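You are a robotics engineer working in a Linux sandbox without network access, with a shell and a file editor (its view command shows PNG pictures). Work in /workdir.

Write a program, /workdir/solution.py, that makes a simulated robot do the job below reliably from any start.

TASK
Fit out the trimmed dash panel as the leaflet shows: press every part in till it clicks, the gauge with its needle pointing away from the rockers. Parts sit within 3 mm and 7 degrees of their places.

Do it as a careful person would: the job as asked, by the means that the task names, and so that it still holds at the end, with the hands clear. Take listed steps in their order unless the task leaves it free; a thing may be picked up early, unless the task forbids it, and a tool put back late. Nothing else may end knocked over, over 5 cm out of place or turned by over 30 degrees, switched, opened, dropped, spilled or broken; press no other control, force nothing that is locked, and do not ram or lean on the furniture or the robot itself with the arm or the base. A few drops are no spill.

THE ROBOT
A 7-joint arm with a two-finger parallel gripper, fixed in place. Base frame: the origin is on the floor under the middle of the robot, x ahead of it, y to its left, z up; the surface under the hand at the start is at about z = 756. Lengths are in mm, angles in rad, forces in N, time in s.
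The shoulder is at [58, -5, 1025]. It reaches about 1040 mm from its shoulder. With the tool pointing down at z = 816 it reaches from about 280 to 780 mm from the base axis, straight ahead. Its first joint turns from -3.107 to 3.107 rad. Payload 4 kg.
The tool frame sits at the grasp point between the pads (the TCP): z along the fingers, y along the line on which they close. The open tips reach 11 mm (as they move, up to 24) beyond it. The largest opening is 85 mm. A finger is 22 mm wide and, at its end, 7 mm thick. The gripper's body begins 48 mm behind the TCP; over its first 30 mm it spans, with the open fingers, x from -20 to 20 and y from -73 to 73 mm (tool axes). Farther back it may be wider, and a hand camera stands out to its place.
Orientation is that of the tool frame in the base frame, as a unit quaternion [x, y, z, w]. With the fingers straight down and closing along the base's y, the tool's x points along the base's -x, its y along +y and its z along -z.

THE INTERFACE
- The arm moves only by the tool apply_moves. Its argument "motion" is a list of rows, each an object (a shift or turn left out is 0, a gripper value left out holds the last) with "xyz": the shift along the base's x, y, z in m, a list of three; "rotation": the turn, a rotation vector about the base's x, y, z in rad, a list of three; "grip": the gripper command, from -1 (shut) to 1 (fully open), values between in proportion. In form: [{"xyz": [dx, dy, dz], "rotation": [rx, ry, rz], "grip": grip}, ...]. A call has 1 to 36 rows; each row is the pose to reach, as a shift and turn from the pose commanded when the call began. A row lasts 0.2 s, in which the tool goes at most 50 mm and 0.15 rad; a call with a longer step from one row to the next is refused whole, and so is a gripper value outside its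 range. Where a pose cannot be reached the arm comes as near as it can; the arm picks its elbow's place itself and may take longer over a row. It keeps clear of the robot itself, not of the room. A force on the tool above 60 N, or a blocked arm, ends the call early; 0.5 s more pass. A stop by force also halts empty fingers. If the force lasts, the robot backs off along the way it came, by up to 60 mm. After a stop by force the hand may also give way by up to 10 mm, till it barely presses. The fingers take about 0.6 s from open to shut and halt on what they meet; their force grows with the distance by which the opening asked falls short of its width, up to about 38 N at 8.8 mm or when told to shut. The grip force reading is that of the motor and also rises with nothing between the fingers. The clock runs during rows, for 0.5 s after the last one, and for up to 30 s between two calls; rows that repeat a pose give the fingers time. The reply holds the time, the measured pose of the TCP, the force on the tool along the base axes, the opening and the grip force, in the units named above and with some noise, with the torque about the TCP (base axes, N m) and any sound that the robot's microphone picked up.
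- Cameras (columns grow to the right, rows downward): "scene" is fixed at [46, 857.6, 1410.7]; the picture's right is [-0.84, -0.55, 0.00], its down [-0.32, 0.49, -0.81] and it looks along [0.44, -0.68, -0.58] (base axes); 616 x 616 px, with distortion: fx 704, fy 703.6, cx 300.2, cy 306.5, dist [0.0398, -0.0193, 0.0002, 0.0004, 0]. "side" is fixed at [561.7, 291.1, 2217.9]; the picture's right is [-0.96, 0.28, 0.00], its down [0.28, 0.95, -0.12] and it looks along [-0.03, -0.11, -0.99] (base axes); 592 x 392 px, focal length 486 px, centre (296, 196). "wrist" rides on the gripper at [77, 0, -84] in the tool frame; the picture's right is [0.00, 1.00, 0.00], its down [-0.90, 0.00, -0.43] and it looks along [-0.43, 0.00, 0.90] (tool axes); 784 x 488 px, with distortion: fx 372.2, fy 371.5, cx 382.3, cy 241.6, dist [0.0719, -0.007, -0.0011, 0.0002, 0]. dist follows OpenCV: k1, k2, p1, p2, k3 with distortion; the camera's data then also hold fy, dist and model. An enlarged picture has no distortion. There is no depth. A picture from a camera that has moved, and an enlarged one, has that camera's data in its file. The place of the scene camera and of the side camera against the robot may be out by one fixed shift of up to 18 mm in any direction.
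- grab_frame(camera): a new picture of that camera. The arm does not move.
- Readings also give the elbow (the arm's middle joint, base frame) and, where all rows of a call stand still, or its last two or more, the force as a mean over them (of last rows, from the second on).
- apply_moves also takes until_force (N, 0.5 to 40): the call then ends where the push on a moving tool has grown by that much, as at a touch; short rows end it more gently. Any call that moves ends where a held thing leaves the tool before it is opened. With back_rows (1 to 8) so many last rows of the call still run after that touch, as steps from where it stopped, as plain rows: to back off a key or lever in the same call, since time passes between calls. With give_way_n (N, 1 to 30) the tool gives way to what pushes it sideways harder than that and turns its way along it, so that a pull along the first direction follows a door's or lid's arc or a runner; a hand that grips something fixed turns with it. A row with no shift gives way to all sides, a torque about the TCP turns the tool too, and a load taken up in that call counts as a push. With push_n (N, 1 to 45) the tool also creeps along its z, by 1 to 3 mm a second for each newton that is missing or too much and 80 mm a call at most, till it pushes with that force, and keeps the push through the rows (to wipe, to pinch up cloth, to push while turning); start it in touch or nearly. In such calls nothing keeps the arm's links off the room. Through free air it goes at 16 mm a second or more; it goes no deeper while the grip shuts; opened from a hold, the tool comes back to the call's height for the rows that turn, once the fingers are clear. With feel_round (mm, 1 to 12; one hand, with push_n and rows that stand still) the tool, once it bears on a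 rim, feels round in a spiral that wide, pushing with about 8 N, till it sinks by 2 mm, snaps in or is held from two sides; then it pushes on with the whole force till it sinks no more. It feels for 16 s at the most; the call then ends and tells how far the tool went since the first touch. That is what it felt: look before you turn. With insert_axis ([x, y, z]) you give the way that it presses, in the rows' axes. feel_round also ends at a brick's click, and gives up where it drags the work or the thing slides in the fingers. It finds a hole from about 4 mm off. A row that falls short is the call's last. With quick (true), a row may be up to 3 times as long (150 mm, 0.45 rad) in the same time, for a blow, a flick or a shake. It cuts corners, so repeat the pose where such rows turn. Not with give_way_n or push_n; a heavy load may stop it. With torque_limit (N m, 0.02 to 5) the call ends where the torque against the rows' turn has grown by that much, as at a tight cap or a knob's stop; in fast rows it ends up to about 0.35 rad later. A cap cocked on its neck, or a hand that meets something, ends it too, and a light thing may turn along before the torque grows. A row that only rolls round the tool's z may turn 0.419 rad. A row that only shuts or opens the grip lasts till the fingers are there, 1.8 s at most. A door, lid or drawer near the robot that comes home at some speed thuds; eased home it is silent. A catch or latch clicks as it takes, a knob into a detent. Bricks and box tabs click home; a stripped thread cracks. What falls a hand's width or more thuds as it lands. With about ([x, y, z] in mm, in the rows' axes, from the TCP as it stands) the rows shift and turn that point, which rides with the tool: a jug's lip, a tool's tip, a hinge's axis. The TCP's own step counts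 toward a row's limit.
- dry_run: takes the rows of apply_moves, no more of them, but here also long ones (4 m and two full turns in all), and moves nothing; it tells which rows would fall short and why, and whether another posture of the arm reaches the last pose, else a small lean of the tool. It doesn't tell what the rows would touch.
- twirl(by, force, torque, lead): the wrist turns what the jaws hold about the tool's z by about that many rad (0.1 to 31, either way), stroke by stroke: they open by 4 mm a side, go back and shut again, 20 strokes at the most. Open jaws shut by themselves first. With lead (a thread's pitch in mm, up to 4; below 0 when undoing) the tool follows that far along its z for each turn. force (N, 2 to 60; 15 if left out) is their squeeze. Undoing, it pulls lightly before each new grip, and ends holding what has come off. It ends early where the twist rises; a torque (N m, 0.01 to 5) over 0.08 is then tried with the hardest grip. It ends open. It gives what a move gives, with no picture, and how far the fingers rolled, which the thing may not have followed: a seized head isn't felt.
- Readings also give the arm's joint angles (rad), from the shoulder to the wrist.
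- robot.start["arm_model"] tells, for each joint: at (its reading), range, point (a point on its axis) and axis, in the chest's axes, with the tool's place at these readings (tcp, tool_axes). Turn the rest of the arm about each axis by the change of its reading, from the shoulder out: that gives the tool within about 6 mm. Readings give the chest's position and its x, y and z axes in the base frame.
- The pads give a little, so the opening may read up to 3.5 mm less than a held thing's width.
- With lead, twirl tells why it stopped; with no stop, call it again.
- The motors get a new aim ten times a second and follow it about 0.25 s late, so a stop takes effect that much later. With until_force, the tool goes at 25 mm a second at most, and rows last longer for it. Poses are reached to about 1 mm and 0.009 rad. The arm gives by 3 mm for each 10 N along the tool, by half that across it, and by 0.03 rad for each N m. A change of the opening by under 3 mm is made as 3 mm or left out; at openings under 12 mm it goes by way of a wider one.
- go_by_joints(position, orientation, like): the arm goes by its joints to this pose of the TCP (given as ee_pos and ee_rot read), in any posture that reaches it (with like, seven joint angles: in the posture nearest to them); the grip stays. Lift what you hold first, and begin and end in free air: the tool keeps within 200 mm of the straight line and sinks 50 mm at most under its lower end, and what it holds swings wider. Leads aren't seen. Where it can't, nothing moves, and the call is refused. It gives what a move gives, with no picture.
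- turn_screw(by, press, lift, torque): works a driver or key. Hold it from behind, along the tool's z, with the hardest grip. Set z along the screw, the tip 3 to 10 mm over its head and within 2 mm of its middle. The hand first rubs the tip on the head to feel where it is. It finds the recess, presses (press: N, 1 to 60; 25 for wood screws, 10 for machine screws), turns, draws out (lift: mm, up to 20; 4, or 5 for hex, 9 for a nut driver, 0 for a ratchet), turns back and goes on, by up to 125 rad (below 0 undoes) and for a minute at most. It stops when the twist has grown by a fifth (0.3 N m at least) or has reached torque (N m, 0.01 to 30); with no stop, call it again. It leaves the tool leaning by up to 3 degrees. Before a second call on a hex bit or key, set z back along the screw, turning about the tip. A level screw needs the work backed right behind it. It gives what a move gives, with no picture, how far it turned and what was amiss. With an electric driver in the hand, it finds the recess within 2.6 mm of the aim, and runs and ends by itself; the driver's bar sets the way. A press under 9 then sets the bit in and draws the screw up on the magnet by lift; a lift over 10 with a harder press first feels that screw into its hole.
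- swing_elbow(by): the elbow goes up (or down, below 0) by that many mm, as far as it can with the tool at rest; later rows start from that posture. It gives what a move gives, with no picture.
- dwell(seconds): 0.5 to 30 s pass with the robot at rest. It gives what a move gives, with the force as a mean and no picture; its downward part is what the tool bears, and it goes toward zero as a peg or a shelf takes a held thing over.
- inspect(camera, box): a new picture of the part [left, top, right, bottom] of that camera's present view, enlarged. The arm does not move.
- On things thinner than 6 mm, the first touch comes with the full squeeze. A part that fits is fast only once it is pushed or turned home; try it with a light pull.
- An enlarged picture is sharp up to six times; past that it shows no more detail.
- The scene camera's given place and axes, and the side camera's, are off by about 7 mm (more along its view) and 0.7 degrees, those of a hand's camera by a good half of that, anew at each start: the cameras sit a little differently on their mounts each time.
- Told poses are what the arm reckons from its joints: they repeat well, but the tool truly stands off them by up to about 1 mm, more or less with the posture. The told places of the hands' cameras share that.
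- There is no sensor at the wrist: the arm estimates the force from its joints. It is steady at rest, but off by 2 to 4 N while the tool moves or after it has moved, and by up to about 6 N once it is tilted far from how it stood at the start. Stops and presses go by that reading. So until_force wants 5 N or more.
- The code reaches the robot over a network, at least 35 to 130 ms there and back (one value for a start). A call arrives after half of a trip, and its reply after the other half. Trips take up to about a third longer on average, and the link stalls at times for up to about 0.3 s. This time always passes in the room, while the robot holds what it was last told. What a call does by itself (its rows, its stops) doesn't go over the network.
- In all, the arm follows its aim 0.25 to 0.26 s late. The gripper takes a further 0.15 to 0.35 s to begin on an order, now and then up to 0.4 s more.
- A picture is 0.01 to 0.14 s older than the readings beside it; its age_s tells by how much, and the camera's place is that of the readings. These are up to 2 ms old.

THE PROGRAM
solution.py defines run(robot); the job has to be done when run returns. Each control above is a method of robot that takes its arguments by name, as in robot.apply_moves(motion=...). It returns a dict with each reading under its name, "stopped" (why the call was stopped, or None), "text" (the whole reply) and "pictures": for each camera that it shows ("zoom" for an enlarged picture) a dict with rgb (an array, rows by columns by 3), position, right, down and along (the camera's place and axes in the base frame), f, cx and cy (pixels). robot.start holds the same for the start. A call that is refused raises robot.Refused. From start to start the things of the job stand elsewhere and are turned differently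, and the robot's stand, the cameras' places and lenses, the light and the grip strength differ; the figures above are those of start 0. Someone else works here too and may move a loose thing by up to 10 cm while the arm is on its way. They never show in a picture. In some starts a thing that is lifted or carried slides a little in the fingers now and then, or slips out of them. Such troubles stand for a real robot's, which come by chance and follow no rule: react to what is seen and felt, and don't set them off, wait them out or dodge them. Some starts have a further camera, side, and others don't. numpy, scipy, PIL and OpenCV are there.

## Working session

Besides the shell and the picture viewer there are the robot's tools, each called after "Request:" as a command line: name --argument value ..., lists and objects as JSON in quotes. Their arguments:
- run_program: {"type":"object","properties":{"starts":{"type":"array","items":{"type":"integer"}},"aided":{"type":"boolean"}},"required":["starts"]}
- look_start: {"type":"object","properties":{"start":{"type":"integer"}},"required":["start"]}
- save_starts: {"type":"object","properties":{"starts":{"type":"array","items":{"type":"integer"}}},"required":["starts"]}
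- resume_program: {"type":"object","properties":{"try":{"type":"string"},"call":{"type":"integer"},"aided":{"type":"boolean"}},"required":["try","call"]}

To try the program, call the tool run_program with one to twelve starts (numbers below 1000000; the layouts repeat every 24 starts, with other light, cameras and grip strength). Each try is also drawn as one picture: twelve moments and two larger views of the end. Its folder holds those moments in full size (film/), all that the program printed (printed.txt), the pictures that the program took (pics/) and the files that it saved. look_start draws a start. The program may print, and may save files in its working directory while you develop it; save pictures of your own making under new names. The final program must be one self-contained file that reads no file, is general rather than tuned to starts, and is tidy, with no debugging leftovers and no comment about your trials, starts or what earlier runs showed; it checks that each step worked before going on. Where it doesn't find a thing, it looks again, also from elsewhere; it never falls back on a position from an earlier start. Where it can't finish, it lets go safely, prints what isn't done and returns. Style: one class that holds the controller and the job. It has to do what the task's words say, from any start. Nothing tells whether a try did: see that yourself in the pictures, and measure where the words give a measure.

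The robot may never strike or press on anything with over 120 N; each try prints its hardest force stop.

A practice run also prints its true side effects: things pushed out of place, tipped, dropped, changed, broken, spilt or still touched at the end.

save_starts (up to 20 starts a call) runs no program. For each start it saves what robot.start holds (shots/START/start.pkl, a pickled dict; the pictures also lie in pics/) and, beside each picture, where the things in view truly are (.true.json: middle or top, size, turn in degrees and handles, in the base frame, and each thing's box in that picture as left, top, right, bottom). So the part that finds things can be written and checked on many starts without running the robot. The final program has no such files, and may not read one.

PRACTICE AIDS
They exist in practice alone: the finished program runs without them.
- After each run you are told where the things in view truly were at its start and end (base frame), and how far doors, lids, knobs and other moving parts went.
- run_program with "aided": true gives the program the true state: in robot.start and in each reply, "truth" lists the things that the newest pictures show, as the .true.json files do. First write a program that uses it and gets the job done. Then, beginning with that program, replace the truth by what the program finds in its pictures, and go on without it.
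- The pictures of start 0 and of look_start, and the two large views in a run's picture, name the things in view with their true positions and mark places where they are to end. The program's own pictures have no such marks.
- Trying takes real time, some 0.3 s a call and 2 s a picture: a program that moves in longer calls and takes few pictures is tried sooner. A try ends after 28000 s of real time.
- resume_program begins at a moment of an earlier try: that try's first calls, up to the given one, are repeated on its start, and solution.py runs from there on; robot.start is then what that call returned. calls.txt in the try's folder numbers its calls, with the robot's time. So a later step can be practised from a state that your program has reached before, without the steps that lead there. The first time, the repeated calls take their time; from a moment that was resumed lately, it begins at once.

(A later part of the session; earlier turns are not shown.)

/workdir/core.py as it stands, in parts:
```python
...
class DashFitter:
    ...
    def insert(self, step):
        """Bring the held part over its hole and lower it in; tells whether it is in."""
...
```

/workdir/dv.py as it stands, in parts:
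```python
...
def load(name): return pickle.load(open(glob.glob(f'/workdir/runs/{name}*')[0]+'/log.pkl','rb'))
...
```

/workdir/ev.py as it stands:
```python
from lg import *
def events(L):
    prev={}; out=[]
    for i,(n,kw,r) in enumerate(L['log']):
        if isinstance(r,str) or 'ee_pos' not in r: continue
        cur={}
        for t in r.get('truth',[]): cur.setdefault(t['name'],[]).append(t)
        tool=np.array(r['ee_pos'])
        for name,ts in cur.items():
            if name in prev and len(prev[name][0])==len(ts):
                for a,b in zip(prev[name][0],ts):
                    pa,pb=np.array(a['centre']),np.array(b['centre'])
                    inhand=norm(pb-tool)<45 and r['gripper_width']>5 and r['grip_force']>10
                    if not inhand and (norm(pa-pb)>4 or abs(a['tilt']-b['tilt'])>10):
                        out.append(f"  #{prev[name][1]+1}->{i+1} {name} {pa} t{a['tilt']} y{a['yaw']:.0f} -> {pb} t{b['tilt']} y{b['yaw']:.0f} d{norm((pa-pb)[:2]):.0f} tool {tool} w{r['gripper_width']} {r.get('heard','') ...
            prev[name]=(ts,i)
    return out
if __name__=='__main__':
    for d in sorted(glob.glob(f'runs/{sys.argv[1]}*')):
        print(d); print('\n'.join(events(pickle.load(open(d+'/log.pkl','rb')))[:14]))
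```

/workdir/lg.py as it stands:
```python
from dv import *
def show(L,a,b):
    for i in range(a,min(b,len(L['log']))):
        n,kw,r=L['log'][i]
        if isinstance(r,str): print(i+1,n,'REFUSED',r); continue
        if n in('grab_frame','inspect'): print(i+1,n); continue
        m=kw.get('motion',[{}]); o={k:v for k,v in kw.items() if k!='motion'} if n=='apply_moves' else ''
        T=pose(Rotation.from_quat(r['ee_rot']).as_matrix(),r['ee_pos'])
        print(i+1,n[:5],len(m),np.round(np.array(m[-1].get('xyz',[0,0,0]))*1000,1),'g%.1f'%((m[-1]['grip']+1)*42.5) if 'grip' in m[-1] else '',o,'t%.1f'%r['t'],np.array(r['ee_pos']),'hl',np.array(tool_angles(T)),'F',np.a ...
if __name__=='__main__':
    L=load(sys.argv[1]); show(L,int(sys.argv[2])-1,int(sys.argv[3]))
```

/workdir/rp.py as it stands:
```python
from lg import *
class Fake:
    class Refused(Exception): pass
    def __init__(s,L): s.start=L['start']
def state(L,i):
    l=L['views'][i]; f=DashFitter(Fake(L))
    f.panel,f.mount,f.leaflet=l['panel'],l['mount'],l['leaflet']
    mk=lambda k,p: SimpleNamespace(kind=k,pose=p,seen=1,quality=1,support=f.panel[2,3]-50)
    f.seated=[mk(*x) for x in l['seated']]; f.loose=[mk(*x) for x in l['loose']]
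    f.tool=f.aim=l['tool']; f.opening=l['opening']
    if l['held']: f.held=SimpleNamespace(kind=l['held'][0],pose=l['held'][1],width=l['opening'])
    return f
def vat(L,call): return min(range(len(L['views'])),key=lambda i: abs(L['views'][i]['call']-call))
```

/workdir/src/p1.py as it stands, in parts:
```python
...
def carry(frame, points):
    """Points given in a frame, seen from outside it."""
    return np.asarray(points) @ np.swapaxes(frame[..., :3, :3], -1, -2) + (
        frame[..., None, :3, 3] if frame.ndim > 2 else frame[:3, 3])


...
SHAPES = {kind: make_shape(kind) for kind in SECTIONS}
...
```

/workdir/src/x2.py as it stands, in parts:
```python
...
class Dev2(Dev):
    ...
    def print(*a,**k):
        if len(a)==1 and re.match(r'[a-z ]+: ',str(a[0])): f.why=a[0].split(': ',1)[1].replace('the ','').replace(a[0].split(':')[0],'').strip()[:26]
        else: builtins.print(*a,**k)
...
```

Request:
run_program --starts '[0,2,3,4,6]' --aided true

```text
start 0: the program ran to its end; ended at 608 s after 380 calls; force stops 0; side effects: none; picture: runs/013_start0/film.png
truly, at the start (base frame, mm): round air vent middle [395.0, 253.0, 754.0], turned -174.0 degrees; round air vent middle [560.0, 469.0, 754.0], turned -127.0 degrees; round gauge middle [369.0, 41.0, 755.0], turned 52.0 degrees; orange horn button middle [539.0, -251.0, 754.0], turned 11.0 degrees; white accessory port middle [789.0, -157.0, 753.0], turned -13.0 degrees; cable grommet middle [700.0, 303.0, 749.0], turned -2.0 degrees; cable grommet middle [523.0, 600.0, 749.0], turned 111.0 degrees; white push clip middle [366.0, 436.0, 751.0], turned 125.0 degrees; white push clip middle [471.0, 404.0, 751.0], turned -35.0 degrees; white push clip middle [381.0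, 319.0, 751.0], turned -66.0 degrees; white push clip middle [363.0, 361.0, 751.0], turned 171.0 degrees; red pilot lens middle [615.0, -19.0, 753.0], turned -42.0 degrees; red rocker middle [370.0, -184.0, 755.0], turned 119.0 degrees; yellow pilot lens middle [686.0, -137.0, 753.0], turned 132.0 degrees; yellow rocker middle [481.0, -273.0, 755.0], turned 54.0 degrees; green pilot lens middle [696.0, -212.0, 753.0], turned 43.0 degrees
truly, at the end (base frame, mm): round air vent middle [585.0, 299.0, 786.0], turned -174.0 degrees; round air vent middle [586.0, 103.0, 786.0], turned -128.0 degrees; round gauge middle [590.0, 201.0, 784.0], turned -88.0 degrees; orange horn button middle [527.0, 309.0, 789.0], turned 13.0 degrees; white accessory port middle [528.0, 93.0, 786.0], turned -14.0 degrees; cable grommet middle [482.0, 306.0, 789.0], turned -4.0 degrees; cable grommet middle [483.0, 96.0, 789.0], turned 108.0 degrees; white push clip middle [623.0, 344.0, 787.0], turned 127.0 degrees; white push clip middle [467.0, 343.0, 787.0], turned -35.0 degrees; white push clip middle [624.0, 58.0, 787.0], turned -66.0 degrees; white push clip middle [468.0, 57.0, 787.0], turned 168.0 degrees; red pilot lens middle [537.0, 258.0, 789.0], turned -42.0 degrees; red rocker middle [487.0, 258.0, 787.0], turned 90.0 degrees; yellow pilot lens middle [537.0, 220.0, 789.0], turned 170.0 degrees; yellow rocker middle [487.0, 220.0, 787.0], turned 90.0 degrees; green pilot lens middle [537.0, 182.0, 789.0], turned 35.0 degrees
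All parts are in.
cpu 31.6 calls 380 t 607.6 feels 4

start 2: the program ran to its end; ended at 1061 s after 540 calls; force stops 0; side effects: none; picture: runs/013_start2/film.png
truly, at the start (base frame, mm): round air vent middle [209.0, 609.0, 754.0], turned -72.0 degrees; round air vent middle [169.0, 718.0, 754.0], turned -146.0 degrees; round gauge middle [781.0, 214.0, 755.0], turned 125.0 degrees; orange horn button middle [629.0, 255.0, 754.0], turned 138.0 degrees; white accessory port middle [691.0, 174.0, 753.0], turned -47.0 degrees; cable grommet middle [-14.0, 647.0, 749.0], turned 173.0 degrees; cable grommet middle [145.0, 485.0, 749.0], turned 95.0 degrees; white push clip middle [212.0, 206.0, 751.0], turned -13.0 degrees; white push clip middle [147.0, 331.0, 751.0], turned -137.0 degrees; white push clip middle [193.0, 269.0, 751.0], turned 118.0 degrees; white push clip middle [43.0, 663.0, 751.0], turned -18.0 degrees; red pilot lens middle [571.0, 250.0, 753.0], turned 26.0 degrees; red rocker middle [548.0, 386.0, 755.0], turned 167.0 degrees; yellow pilot lens middle [548.0, 152.0, 753.0], turned -157.0 degrees; yellow rocker middle [599.0, 177.0, 755.0], turned 8.0 degrees; green pilot lens middle [617.0, 37.0, 753.0], turned 80.0 degrees
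truly, at the end (base frame, mm): round air vent middle [448.0, 309.0, 786.0], turned -71.0 degrees; round air vent middle [309.0, 447.0, 786.0], turned -144.0 degrees; round gauge middle [382.0, 382.0, 784.0], turned -46.0 degrees; orange horn button middle [261.0, 413.0, 789.0], turned 140.0 degrees; white accessory port middle [414.0, 261.0, 786.0], turned -54.0 degrees; cable grommet middle [28.0, 548.0, 752.0], turned -90.0 degrees; cable grommet middle [231.0, 379.0, 789.0], turned 97.0 degrees; white push clip middle [212.0, 206.0, 751.0], turned -13.0 degrees; white push clip middle [147.0, 331.0, 751.0], turned -137.0 degrees; white push clip middle [193.0, 269.0, 751.0], turned 118.0 degrees; white push clip middle [43.0, 663.0, 751.0], turned -18.0 degrees; red pilot lens middle [304.0, 384.0, 789.0], turned 25.0 degrees; red rocker middle [269.0, 349.0, 787.0], turned 134.0 degrees; yellow pilot lens middle [331.0, 358.0, 789.0], turned -164.0 degrees; yellow rocker middle [296.0, 322.0, 787.0], turned -44.0 degrees; green pilot lens middle [358.0, 331.0, 789.0], turned 79.0 degrees
> grommet #273 66s x0.77 STOP#281[the held thing left the to] R#281[stopped in row 5: held thi] H- S x0.08^ x0.33!0.0^ x- x0.82 snap@22
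> grommet #309 527s x0.38!-1.0 x- x- x- x- x- x0.56!0.1 R#325[is no longer where it was] H- S x- x- x0.36 x- x- x0.56!0.1 R#344[is no longer where it was] H- S x- x- x0.75!0.3 R#355[no room to grasp] H- S x- x0.41!-1.0 x- x- x- x0.57!0.1 R#377[is no longer where it was] H- S x- x0.74!0.3 R#386[no room to grasp] H- S x- x- x0.39^ x0.24^ x0.31^ x- x- x0.75!0.3 R#407[no room to grasp] H- S x- x0.37^ x- x0.72!0.3 R#421[no room to grasp] H- S x- x0.43!-1.0 x- x- x- x- x0.78clip x- x0.81clip x- x- x0.54!0.1 R#452[is no longer where it was] H- S x- x- x- x0.72!0.3 R#465[no room to grasp] H- S x- x- x- x0.74!0.3 R#478[no room to grasp] H- S x- x- x0.75!0.3 R#489[no room to grasp] H- S x- x- x- x0.74!0.3 R#502[no room to grasp] H- S x- x- x- x0.76!0.3 R#515[no room to grasp] H- S x- x0.39!-1.0 x- x- x- x- x0.52!0.1 R#539[is no longer where it was]
Stopped: the grommet could not be fitted. Not fitted: grommet, clip, clip, clip, clip.
cpu 104.4 calls 540 t 1061.3 feels 5

start 3: the program ran to its end; ended at 669 s after 428 calls; force stops 0; side effects: none; picture: runs/013_start3/film.png
truly, at the start (base frame, mm): round air vent middle [247.0, 273.0, 754.0], turned -89.0 degrees; round air vent middle [266.0, 643.0, 754.0], turned 44.0 degrees; round gauge middle [870.0, 299.0, 755.0], turned -8.0 degrees; orange horn button middle [615.0, -82.0, 754.0], turned 56.0 degrees; white accessory port middle [665.0, 126.0, 753.0], turned -155.0 degrees; cable grommet middle [319.0, 568.0, 749.0], turned 88.0 degrees; cable grommet middle [61.0, 718.0, 749.0], turned 81.0 degrees; white push clip middle [42.0, 618.0, 751.0], turned -77.0 degrees; white push clip middle [230.0, 470.0, 751.0], turned -94.0 degrees; white push clip middle [135.0, 654.0, 751.0],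 turned 83.0 degrees; white push clip middle [123.0, 398.0, 751.0], turned 82.0 degrees; red pilot lens middle [405.0, 168.0, 753.0], turned -77.0 degrees; red rocker middle [806.0, 48.0, 755.0], turned 150.0 degrees; yellow pilot lens middle [489.0, 31.0, 753.0], turned -137.0 degrees; yellow rocker middle [765.0, 180.0, 755.0], turned 169.0 degrees; green pilot lens middle [577.0, 368.0, 753.0], turned 178.0 degrees
truly, at the end (base frame, mm): round air vent middle [518.0, 310.0, 786.0], turned -87.0 degrees; round air vent middle [380.0, 448.0, 786.0], turned 40.0 degrees; round gauge middle [452.0, 383.0, 784.0], turned -43.0 degrees; orange horn button middle [331.0, 414.0, 789.0], turned 57.0 degrees; white accessory port middle [484.0, 262.0, 786.0], turned -142.0 degrees; cable grommet middle [450.0, 232.0, 789.0], turned 37.0 degrees; cable grommet middle [302.0, 381.0, 789.0], turned 82.0 degrees; white push clip middle [577.0, 305.0, 787.0], turned -118.0 degrees; white push clip middle [375.0, 507.0, 787.0], turned -92.0 degrees; white push clip middle [466.0, 194.0, 787.0], turned 80.0 degrees; white push clip middle [264.0, 397.0, 787.0], turned 114.0 degrees; red pilot lens middle [375.0, 385.0, 789.0], turned -76.0 degrees; red rocker middle [339.0, 350.0, 787.0], turned 136.0 degrees; yellow pilot lens middle [401.0, 359.0, 789.0], turned -135.0 degrees; yellow rocker middle [366.0, 323.0, 787.0], turned 135.0 degrees; green pilot lens middle [428.0, 332.0, 789.0], turned 168.0 degrees
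> vent #23 48s x0.89 R#27[is no longer where it was] H- S x0.89 snap@23
> grommet #293 103s x0.78 R#302[must be grasped anew] DOWN#303 H- S x0.92 R#321[must be grasped anew] DOWN#322 H- S x0.93 F[] snap@30
All parts are in.
cpu 42.0 calls 428 t 668.5 feels 4

start 4: the program ran to its end; ended at 638 s after 397 calls; force stops 0; side effects: none; picture: runs/013_start4/film.png
truly, at the start (base frame, mm): round air vent middle [453.0, 559.0, 754.0], turned 153.0 degrees; round air vent middle [658.0, 428.0, 754.0], turned -86.0 degrees; round gauge middle [627.0, -265.0, 755.0], turned 174.0 degrees; orange horn button middle [393.0, -57.0, 754.0], turned -134.0 degrees; white accessory port middle [727.0, -397.0, 753.0], turned 44.0 degrees; cable grommet middle [708.0, 117.0, 749.0], turned 148.0 degrees; cable grommet middle [480.0, 375.0, 749.0], turned 100.0 degrees; white push clip middle [360.0, 442.0, 751.0], turned 52.0 degrees; white push clip middle [599.0, 425.0, 751.0], turned 78.0 degrees; white push clip middle [551.0, 449.0, 751.0], turned -148.0 degrees; white push clip middle [396.0, 55.0, 751.0], turned 158.0 degrees; red pilot lens middle [544.0, -269.0, 753.0], turned -168.0 degrees; red rocker middle [757.0, -210.0, 755.0], turned 110.0 degrees; yellow pilot lens middle [344.0, -258.0, 753.0], turned 169.0 degrees; yellow rocker middle [488.0, -130.0, 755.0], turned 178.0 degrees; green pilot lens middle [586.0, -114.0, 753.0], turned 71.0 degrees
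truly, at the end (base frame, mm): round air vent middle [585.0, 2.0, 786.0], turned 152.0 degrees; round air vent middle [586.0, 198.0, 786.0], turned -87.0 degrees; round gauge middle [590.0, 100.0, 784.0], turned -90.0 degrees; orange horn button middle [528.0, 208.0, 789.0], turned -133.0 degrees; white accessory port middle [527.0, -8.0, 786.0], turned 38.0 degrees; cable grommet middle [483.0, 205.0, 789.0], turned 151.0 degrees; cable grommet middle [482.0, -5.0, 789.0], turned 107.0 degrees; white push clip middle [468.0, 244.0, 787.0], turned 62.0 degrees; white push clip middle [624.0, 243.0, 787.0], turned 76.0 degrees; white push clip middle [467.0, -42.0, 787.0], turned -145.0 degrees; white push clip middle [623.0, -43.0, 787.0], turned 148.0 degrees; red pilot lens middle [537.0, 157.0, 789.0], turned -165.0 degrees; red rocker middle [487.0, 157.0, 787.0], turned 90.0 degrees; yellow pilot lens middle [537.0, 119.0, 789.0], turned 168.0 degrees; yellow rocker middle [487.0, 119.0, 787.0], turned -90.0 degrees; green pilot lens middle [537.0, 81.0, 789.0], turned 51.0 degrees
All parts are in.
cpu 33.7 calls 397 t 638.2 feels 3

start 6: the program ran to its end; ended at 594 s after 384 calls; force stops 0; side effects: none; picture: runs/013_start6/film.png
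truly, at the start (base frame, mm): round air vent middle [309.0, 669.0, 754.0], turned -65.0 degrees; round air vent middle [338.0, 569.0, 754.0], turned 24.0 degrees; round gauge middle [724.0, -5.0, 755.0], turned 46.0 degrees; orange horn button middle [734.0, 139.0, 754.0], turned 20.0 degrees; white accessory port middle [556.0, 49.0, 753.0], turned -42.0 degrees; cable grommet middle [157.0, 632.0, 749.0], turned 19.0 degrees; cable grommet middle [164.0, 289.0, 749.0], turned -110.0 degrees; white push clip middle [201.0, 362.0, 751.0], turned -142.0 degrees; white push clip middle [93.0, 485.0, 751.0], turned -111.0 degrees; white push clip middle [178.0, 546.0, 751.0], turned -9.0 degrees; white push clip middle [53.0, 390.0, 751.0], turned 136.0 degrees; red pilot lens middle [285.0, 148.0, 753.0], turned -35.0 degrees; red rocker middle [568.0, -112.0, 755.0], turned -93.0 degrees; yellow pilot lens middle [757.0, 88.0, 753.0], turned 61.0 degrees; yellow rocker middle [668.0, 218.0, 755.0], turned -36.0 degrees; green pilot lens middle [186.0, 239.0, 753.0], turned 83.0 degrees
truly, at the end (base frame, mm): round air vent middle [380.0, 377.0, 786.0], turned -64.0 degrees; round air vent middle [519.0, 239.0, 786.0], turned 20.0 degrees; round gauge middle [453.0, 311.0, 784.0], turned -42.0 degrees; orange horn button middle [332.0, 343.0, 789.0], turned 20.0 degrees; white accessory port middle [485.0, 190.0, 786.0], turned -45.0 degrees; cable grommet middle [302.0, 309.0, 789.0], turned 17.0 degrees; cable grommet middle [451.0, 161.0, 789.0], turned -113.0 degrees; white push clip middle [265.0, 325.0, 787.0], turned -144.0 degrees; white push clip middle [375.0, 435.0, 787.0], turned -113.0 degrees; white push clip middle [578.0, 234.0, 787.0],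 turned -6.0 degrees; white push clip middle [468.0, 123.0, 787.0], turned 134.0 degrees; red pilot lens middle [375.0, 314.0, 789.0], turned -36.0 degrees; red rocker middle [340.0, 278.0, 787.0], turned -45.0 degrees; yellow pilot lens middle [402.0, 287.0, 789.0], turned 60.0 degrees; yellow rocker middle [367.0, 252.0, 787.0], turned -45.0 degrees; green pilot lens middle [429.0, 260.0, 789.0], turned 104.0 degrees
All parts are in.
cpu 36.9 calls 384 t 593.6 feels 4
```

```bash
cd /workdir && ls runs | tail -6 && python ev.py 013 | grep -v "t0 y.* t0 y.* d[012] " ; grep grommet runs/013_start3/trace.txt; cat runs/013_start0/trace.txt
```

```text
012_start8
013_start0
013_start2
013_start3
013_start4
013_start6
runs/013_start0
  #54->55 round air vent [585. 103. 792.] t1 y-127 -> [585. 103. 787.] t0 y-128 d0 tool [585.  102.3 810.5] w63.6 
  #184->185 yellow rocker [487. 218. 794.] t1 y90 -> [487. 219. 788.] t0 y90 d1 tool [486.8 218.8 813.5] w42.5 
  #299->300 cable grommet [484.  96. 794.] t2 y107 -> [482.  95. 790.] t0 y109 d2 tool [479.7  92.9 815.5] w32.0 
  #317->318 white push clip [622. 344. 795.] t1 y125 -> [622. 344. 788.] t0 y127 d0 tool [622.  343.7 815.9] w22.1 
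  #337->338 white push clip [624.  58. 794.] t1 y-66 -> [624.  58. 788.] t0 y-66 d0 tool [623.   57.4 815.6] w21.1 
  #354->355 white push clip [466. 344. 795.] t1 y-35 -> [466. 344. 788.] t0 y-35 d0 tool [466.  342.8 815.4] w21.1 
runs/013_start2
  #137->138 green pilot lens [356. 331. 795.] t3 y79 -> [357. 331. 791.] t0 y78 d1 tool [354.2 330.8 814.7] w23.8 
  #280->281 cable grommet [-14. 646. 795.] t0 y172 -> [ 28. 548. 752.] t71 y-90 d107 tool [ 75.9 547.7 830.2] w0.0 
runs/013_start3
  #24->26 round air vent [266. 643. 754.] t0 y44 -> [333. 654. 754.] t0 y42 d68 tool [267.5 642.4 794.8] w68.4 
  #82->83 round gauge [453. 382. 793.] t1 y-45 -> [453. 382. 785.] t0 y-43 d0 tool [447.7 383.5 814.6] w58.0 
  #102->103 red pilot lens [376. 385. 795.] t1 y-76 -> [375. 385. 791.] t0 y-76 d1 tool [376.1 384.6 814.8] w23.9 
  #365->366 white push clip [374. 507. 794.] t1 y-93 -> [374. 507. 788.] t0 y-92 d0 tool [374.9 506.  814.9] w22.1 
  #384->385 white push clip [577. 304. 794.] t1 y-117 -> [577. 304. 788.] t0 y-118 d0 tool [576.3 302.6 815.6] w22.1 
  #403->404 white push clip [264. 397. 794.] t1 y112 -> [264. 397. 788.] t0 y114 d0 tool [265.  396.  815.3] w21.3 
  #421->422 white push clip [466. 195. 794.] t1 y83 -> [466. 195. 788.] t0 y80 d0 tool [466.5 193.6 814.9] w21.3 
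runs/013_start4
  #144->145 green pilot lens [537.  81. 796.] t1 y51 -> [537.  81. 791.] t0 y51 d0 tool [536.1  80.9 814.5] w23.5 
  #200->201 yellow rocker [488. 120. 794.] t1 y-89 -> [488. 120. 788.] t0 y-90 d0 tool [487.5 118.4 812.8] w42.5 
  #313->314 cable grommet [482.  -4. 794.] t1 y102 -> [481.  -4. 790.] t0 y107 d1 tool [480.9  -4.9 814.6] w33.7 
  #332->333 white push clip [623. 244. 793.] t1 y78 -> [622. 244. 788.] t0 y76 d1 tool [622.2 243.5 815.2] w22.4 
  #351->352 white push clip [623. -44. 793.] t2 y148 -> [623. -43. 788.] t0 y148 d1 tool [621.4 -44.9 814.4] w22.4 
  #371->372 white push clip [468. 244. 793.] t1 y62 -> [468. 243. 788.] t0 y61 d1 tool [467.1 242.4 814.2] w22.4 
  #390->391 white push clip [466. -42. 794.] t1 y-148 -> [467. -43. 788.] t0 y-145 d1 tool [464.6 -43.1 814.8] w21.1 
runs/013_start6
  #41->42 round air vent [338. 569. 754.] t0 y24 -> [278. 585. 754.] t0 y20 d62 tool [325.3 548.  845.5] w85.3 
  #42->44 round air vent [278. 585. 754.] t0 y20 -> [255. 591. 754.] t0 y19 d24 tool [264.5 562.5 845.7] w85.3 
  #96->97 red pilot lens [375. 315. 796.] t1 y-35 -> [375. 315. 791.] t0 y-36 d0 tool [375.9 316.7 816.1] w23.5 
  #115->116 yellow pilot lens [403. 288. 796.] t1 y61 -> [402. 287. 791.] t0 y60 d1 tool [402.3 288.9 816.2] w23.5 
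  #134->135 green pilot lens [429. 261. 796.] t1 y103 -> [429. 261. 791.] t0 y104 d0 tool [429.3 262.2 815.9] w24.1 
  #170->171 red rocker [341. 279. 795.] t1 y-45 -> [340. 278. 788.] t0 y-45 d1 tool [340.3 278.8 815.2] w28.6 
  #242->243 orange horn button [332. 342. 795.] t1 y20 -> [332. 342. 790.] t0 y19 d0 tool [331.  343.  814.9] w36.0 
  #281->282 cable grommet [303. 309. 794.] t1 y19 -> [302. 309. 790.] t0 y17 d1 tool [303.  308.1 814.3] w32.6 
  #320->321 white push clip [374. 434. 793.] t1 y-111 -> [375. 435. 788.] t0 y-113 d1 tool [376.9 439.  814.9] w21.1 
  #339->340 white push clip [578. 233. 793.] t1 y-9 -> [578. 233. 788.] t0 y-6 d0 tool [577.6 233.3 815.6] w21.1 
  #358->359 white push clip [265. 324. 794.] t1 y-142 -> [265. 325. 788.] t0 y-144 d1 tool [270.  325.4 815.7] w21.1 
grommet #272 47s x0.85 c(-0.3 0.1 -0.0) l0.0,w-0.4,b6.1 h(-0.2 0.4 -0.2 -1) p(1.2 0.4 0.0) F[] e(-0.3 0.4) snap@30
grommet #293 103s x0.78 c(-0.6 0.0 -0.0) l0.0,w-2.5,b6.6 h(-0.2 0.4 -2.7 -1) R#302[must be grasped anew] DOWN#303 h(-0.0 0.0 -0.0 -0) H- S x0.92 c(0.0 0.5 -0.0) l0.0,w-1.5,b7.1 h(-0.6 0.4 -2.3 -1) R#321[must be grasped anew] DOWN#322 h(-0.0 0.0 -0.0 0) H- S x0.93 c(-0.3 0.4 -0.0) l0.0,w-1.5,b6.4 h(0.0 0.4 -0.1 -1) p(-0.1 -0.4 0.0) F[] e(-1.4 -1.2) snap@30
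vent #23 32s x0.90 c(0.2 0.1 0.0) l0.0,w0.1,b8.0 h(0.0 0.2 -0.1 -0) p(0.5 0.0 0.2) e(0.2 0.5) snap@22
vent #41 28s x0.88 c(-0.3 0.3 0.0) l0.0,w-0.9,b8.3 h(-0.1 0.2 -0.2 -0) p(0.7 0.3 0.1) e(-0.6 -0.3) snap@26
gauge #61 39s x0.63 c(-0.6 0.3 -0.0) l0.0,w-0.3,b8.8 h(1.1 0.2 -1.1 -0) p(0.7 0.5 0.2) e(0.5 0.4) H0.60/2 snap@24
red lens #83 24s x0.68 c(0.1 -0.2 -0.0) l0.0,w-0.3,b8.5 h(-0.7 0.1 0.1 -1) p(0.7 0.0 0.0) e(-0.2 -0.2) snap@18
yellow lens #100 29s x0.66 c(-0.2 0.1 0.0) l0.0,w-0.3,b9.1 h(-1.7 0.1 1.8 -1) p(0.9 0.1 0.0) F e(-3.4 -1.4) snap@19
green lens #118 33s x0.65 c(0.1 0.0 -0.0) l0.0,w-0.3,b8.3 h(-2.1 0.2 2.0 -1) p(-0.6 0.6 0.2) F e(-2.4 1.7) snap@18
blue lens #138 24s x0.69 c(0.0 -0.3 0.0) l0.0,w-0.3,b8.9 h(-0.9 0.2 0.1 -1) p(-0.5 -0.9 0.1) e(0.1 0.0) snap@17
red rocker #155 27s x0.73 c(-0.5 -0.1 0.0) l0.0,w0.0,b8.6 h(-0.1 0.1 -0.2 -0) p(-0.1 -0.3 0.1) e(-0.5 -0.2) snap@21
yellow rocker #172 28s x0.74 c(-0.6 -0.1 -0.0) l0.0,w0.0,b8.8 h(-0.5 0.1 -0.2 0) p(-0.2 -0.3 0.1) e(-0.4 -0.2) snap@19
green rocker #190 27s x0.74 c(-0.7 -0.1 -0.0) l0.0,w0.0,b9.2 h(-0.1 0.1 -0.1 0) p(-0.0 -0.6 0.1) e(-0.6 0.2) snap@22
blue rocker #209 26s x0.75 c(-0.5 -0.2 0.0) l0.0,w0.0,b8.9 h(-0.2 0.1 -0.2 -0) p(0.2 -0.2 0.1) e(-0.4 -0.5) snap@21
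horn #228 28s x0.63 c(-0.4 -0.2 -0.0) l0.0,w-0.4,b8.2 h(-0.1 0.2 -0.1 -1) p(0.0 -0.6 0.0) e(0.1 -0.3) snap@17
port #247 26s x0.77 c(0.0 -0.1 0.0) l0.1,w-0.4,b8.8 h(-0.3 0.2 -0.1 -1) p(0.7 -0.5 0.1) e(0.4 -0.5) snap@20
grommet #264 44s x0.78 c(-0.5 0.1 -0.0) l0.0,w-2.5,b6.8 h(0.0 0.2 -0.0 -1) p(0.7 -0.4 0.0) F[] e(-0.8 0.5) snap@24
grommet #285 44s x0.88 c(0.0 0.0 0.0) l0.2,w-2.2,b4.7 h(0.7 0.0 -1.4 -0) p(0.9 -0.8 0.0) F[] e(1.7 -0.8) snap@22
clip #306 25s x0.81 c(-0.7 -0.0 0.0) l0.0,w0.0,b8.8 h(0.0 0.1 -0.0 -1) p(-0.6 0.7 -0.0) e(0.1 0.1) snap@19
clip #324 25s x0.82 c(-0.1 -0.0 0.0) l0.0,w-0.4,b8.9 h(-0.1 0.0 -0.0 -1) p(1.2 0.7 -0.0) e(-0.5 -0.7) snap@16
clip #343 22s x0.80 c(-0.1 0.1 0.0) l0.0,w-0.4,b8.9 h(-0.9 0.0 -0.1 -1) p(-0.3 -0.1 -0.0) e(-0.7 -0.1) snap@17
clip #360 25s x0.80 c(-0.2 -0.1 -0.0) l0.0,w-0.4,b8.5 h(-0.3 0.0 -0.1 -1) p(0.9 0.1 -0.0) e(0.3 -0.1) snap@22
```

```bash
cd /workdir && python - <<'E'
import sys; sys.path.insert(0,'/workdir')
from rp import *
L=load('013_start2')
ims=[]
for i,v in enumerate(L['views']):
    if 280<v['call']<356:
        print(i,v['call'],v['tag'][:2],[(carry(inv(v['panel']),carry(p,SHAPES[k].waist)).round().tolist(),float(p[2,2].round(1))) for k,p in v['loose'] if k=='grommet'])
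print([(carry(inv(L['panel']),t['centre']),t['tilt'],t['yaw']) for t in L['views'][-1]['truth'] if 'grom' in t['name']])
E
```

```text
51 284 ['look_at', 'part_in_hole'] [([-241.0, -50.0, -37.0], 1.0), ([427.0, -119.0, -37.0], 1.0), ([483.0, -160.0, -37.0], 1.0)]
52 286 ['look_at', 'search'] [([-241.0, -50.0, -37.0], 1.0), ([427.0, -119.0, -37.0], 1.0), ([483.0, -160.0, -37.0], 1.0)]
53 288 ['look_at', 'examine'] [([427.0, -119.0, -37.0], 1.0), ([483.0, -160.0, -37.0], 1.0), ([-238.0, -51.0, -45.0], -1.0), ([14.0, 7.0, 14.0], 0.2), ([-368.0, -91.0, -45.0], -1.0)]
54 290 ['look_at', 'examine'] [([427.0, -119.0, -37.0], 1.0), ([483.0, -160.0, -37.0], 1.0), ([-238.0, -51.0, -45.0], -1.0), ([-368.0, -91.0, -45.0], -1.0), ([319.0, 240.0, -36.0], 0.2), ([26.0, -45.0, 14.0], 0.2), ([336.0, -38.0, -45.0], -1.0), ([302.0, -160.0, -45.0], -1.0), ([310.0, 234.0, -45.0], -1.0), ([339.0, -25.0, -45.0], -1.0), ([37.0, -33.0, 13.0], 1.0)]
55 292 ['look_at', 'examine'] [([427.0, -119.0, -37.0], 1.0), ([483.0, -160.0, -37.0], 1.0), ([-238.0, -51.0, -45.0], -1.0), ([-368.0, -91.0, -45.0], -1.0), ([319.0, 240.0, -36.0], 0.2), ([336.0, -38.0, -45.0], -1.0), ([302.0, -160.0, -45.0], -1.0), ([310.0, 234.0, -45.0], -1.0), ([339.0, -25.0, -45.0], -1.0), ([47.0, -53.0, 14.0], 0.0)]
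56 294 ['look_at', 'examine'] [([427.0, -119.0, -37.0], 1.0), ([483.0, -160.0, -37.0], 1.0), ([-238.0, -51.0, -45.0], -1.0), ([-368.0, -91.0, -45.0], -1.0), ([319.0, 240.0, -36.0], 0.2), ([310.0, 234.0, -45.0], -1.0), ([284.0, 246.0, -36.0], 0.2), ([369.0, -16.0, -45.0], -1.0), ([276.0, 236.0, -45.0], -1.0)]
57 296 ['confirm', 'confirm'] [([427.0, -119.0, -37.0], 1.0), ([483.0, -160.0, -37.0], 1.0), ([-368.0, -91.0, -45.0], -1.0), ([319.0, 240.0, -36.0], 0.2), ([310.0, 234.0, -45.0], -1.0), ([284.0, 246.0, -36.0], 0.2), ([369.0, -16.0, -45.0], -1.0), ([276.0, 236.0, -45.0], -1.0), ([-241.0, -50.0, -37.0], 1.0)]
58 301 ['zoom_on', 'measure_hold'] [([427.0, -119.0, -37.0], 1.0), ([483.0, -160.0, -37.0], 1.0), ([-368.0, -91.0, -45.0], -1.0), ([319.0, 240.0, -36.0], 0.2), ([310.0, 234.0, -45.0], -1.0), ([284.0, 246.0, -36.0], 0.2), ([369.0, -16.0, -45.0], -1.0), ([276.0, 236.0, -45.0], -1.0)]
59 311 ['look_at', 'examine'] [([427.0, -119.0, -37.0], 1.0), ([483.0, -160.0, -37.0], 1.0), ([-368.0, -91.0, -45.0], -1.0), ([319.0, 240.0, -36.0], 0.2), ([310.0, 234.0, -45.0], -1.0), ([284.0, 246.0, -36.0], 0.2), ([369.0, -16.0, -45.0], -1.0), ([276.0, 236.0, -45.0], -1.0)]
60 313 ['look_at', 'examine'] [([427.0, -119.0, -37.0], 1.0), ([483.0, -160.0, -37.0], 1.0), ([319.0, 240.0, -36.0], 0.2), ([310.0, 234.0, -45.0], -1.0), ([284.0, 246.0, -36.0], 0.2), ([369.0, -16.0, -45.0], -1.0), ([276.0, 236.0, -45.0], -1.0), ([-367.0, -91.0, -45.0], -1.0)]
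61 315 ['look_at', 'examine'] [([427.0, -119.0, -37.0], 1.0), ([483.0, -160.0, -37.0], 1.0), ([369.0, -16.0, -45.0], -1.0), ([-367.0, -91.0, -45.0], -1.0), ([578.0, 236.0, -37.0], 1.0)]
62 317 ['look_at', 'examine'] [([369.0, -16.0, -45.0], -1.0), ([-367.0, -91.0, -45.0], -1.0), ([578.0, 236.0, -37.0], 1.0)]
63 319 ['look_at', 'examine'] [([369.0, -16.0, -45.0], -1.0), ([-367.0, -91.0, -45.0], -1.0), ([612.0, 45.0, -36.0], 0.2)]
64 321 ['look_at', 'examine'] [([369.0, -16.0, -45.0], -1.0), ([-367.0, -91.0, -45.0], -1.0), ([489.0, -160.0, -37.0], 1.0)]
65 323 ['look_at', 'examine'] [([-367.0, -91.0, -45.0], -1.0), ([489.0, -160.0, -37.0], 1.0)]
66 325 ['confirm', 'confirm'] [([489.0, -160.0, -37.0], 1.0), ([-196.0, 118.0, -37.0], 1.0), ([-372.0, -96.0, -36.0], 0.1)]
67 328 ['look_at', 'part_in_hole'] [([489.0, -160.0, -37.0], 1.0), ([-196.0, 118.0, -37.0], 1.0)]
68 330 ['look_at', 'search'] [([489.0, -160.0, -37.0], 1.0), ([-196.0, 118.0, -37.0], 1.0)]
69 332 ['look_at', 'examine'] [([489.0, -160.0, -37.0], 1.0), ([-369.0, -91.0, -45.0], -1.0), ([-34.0, -3.0, 14.0], 0.2)]
70 334 ['look_at', 'examine'] [([489.0, -160.0, -37.0], 1.0), ([-369.0, -91.0, -45.0], -1.0), ([121.0, 142.0, -36.0], 0.2), ([69.0, -59.0, 14.0], 0.2)]
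71 336 ['look_at', 'examine'] [([489.0, -160.0, -37.0], 1.0), ([-369.0, -91.0, -45.0], -1.0), ([274.0, 261.0, -36.0], 0.2), ([389.0, 12.0, -45.0], -1.0), ([268.0, 252.0, -45.0], -1.0)]
72 338 ['look_at', 'examine'] [([489.0, -160.0, -37.0], 1.0), ([274.0, 261.0, -36.0], 0.2), ([389.0, 12.0, -45.0], -1.0), ([268.0, 252.0, -45.0], -1.0), ([-368.0, -88.0, -37.0], 1.0)]
73 340 ['look_at', 'examine'] [([274.0, 261.0, -36.0], 0.2), ([389.0, 12.0, -45.0], -1.0), ([268.0, 252.0, -45.0], -1.0), ([-368.0, -88.0, -37.0], 1.0)]
74 342 ['look_at', 'examine'] [([274.0, 261.0, -36.0], 0.2), ([268.0, 252.0, -45.0], -1.0), ([-368.0, -88.0, -37.0], 1.0)]
75 344 ['confirm', 'confirm'] [([274.0, 261.0, -36.0], 0.2), ([268.0, 252.0, -45.0], -1.0), ([-189.0, 128.0, -36.0], 0.2), ([-372.0, -96.0, -36.0], 0.1)]
76 347 ['look_at', 'part_in_hole'] [([274.0, 261.0, -36.0], 0.2), ([268.0, 252.0, -45.0], -1.0), ([-189.0, 128.0, -36.0], 0.2)]
77 349 ['look_at', 'search'] [([274.0, 261.0, -36.0], 0.2), ([268.0, 252.0, -45.0], -1.0), ([-189.0, 128.0, -36.0], 0.2)]
78 351 ['look_at', 'examine'] [([274.0, 261.0, -36.0], 0.2), ([268.0, 252.0, -45.0], -1.0), ([-31.0, 9.0, 14.0], 0.2), ([-369.0, -91.0, -45.0], -1.0)]
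79 353 ['look_at', 'examine'] [([274.0, 261.0, -36.0], 0.2), ([268.0, 252.0, -45.0], -1.0), ([-369.0, -91.0, -45.0], -1.0), ([185.0, -173.0, -36.0], 0.2), ([-42.0, -62.0, 14.0], 0.2)]
80 355 ['look_at', 'examine'] [([274.0, 261.0, -36.0], 0.2), ([268.0, 252.0, -45.0], -1.0), ([-369.0, -91.0, -45.0], -1.0), ([325.0, 53.0, -36.0], 0.2), ([256.0, -201.0, -45.0], -1.0)]
[(array([-367.4 ,  -88.35,  -37.78]), 71, -90.0), (array([-104.41,  -63.76,   -0.78]), 0, 97.0)]
```

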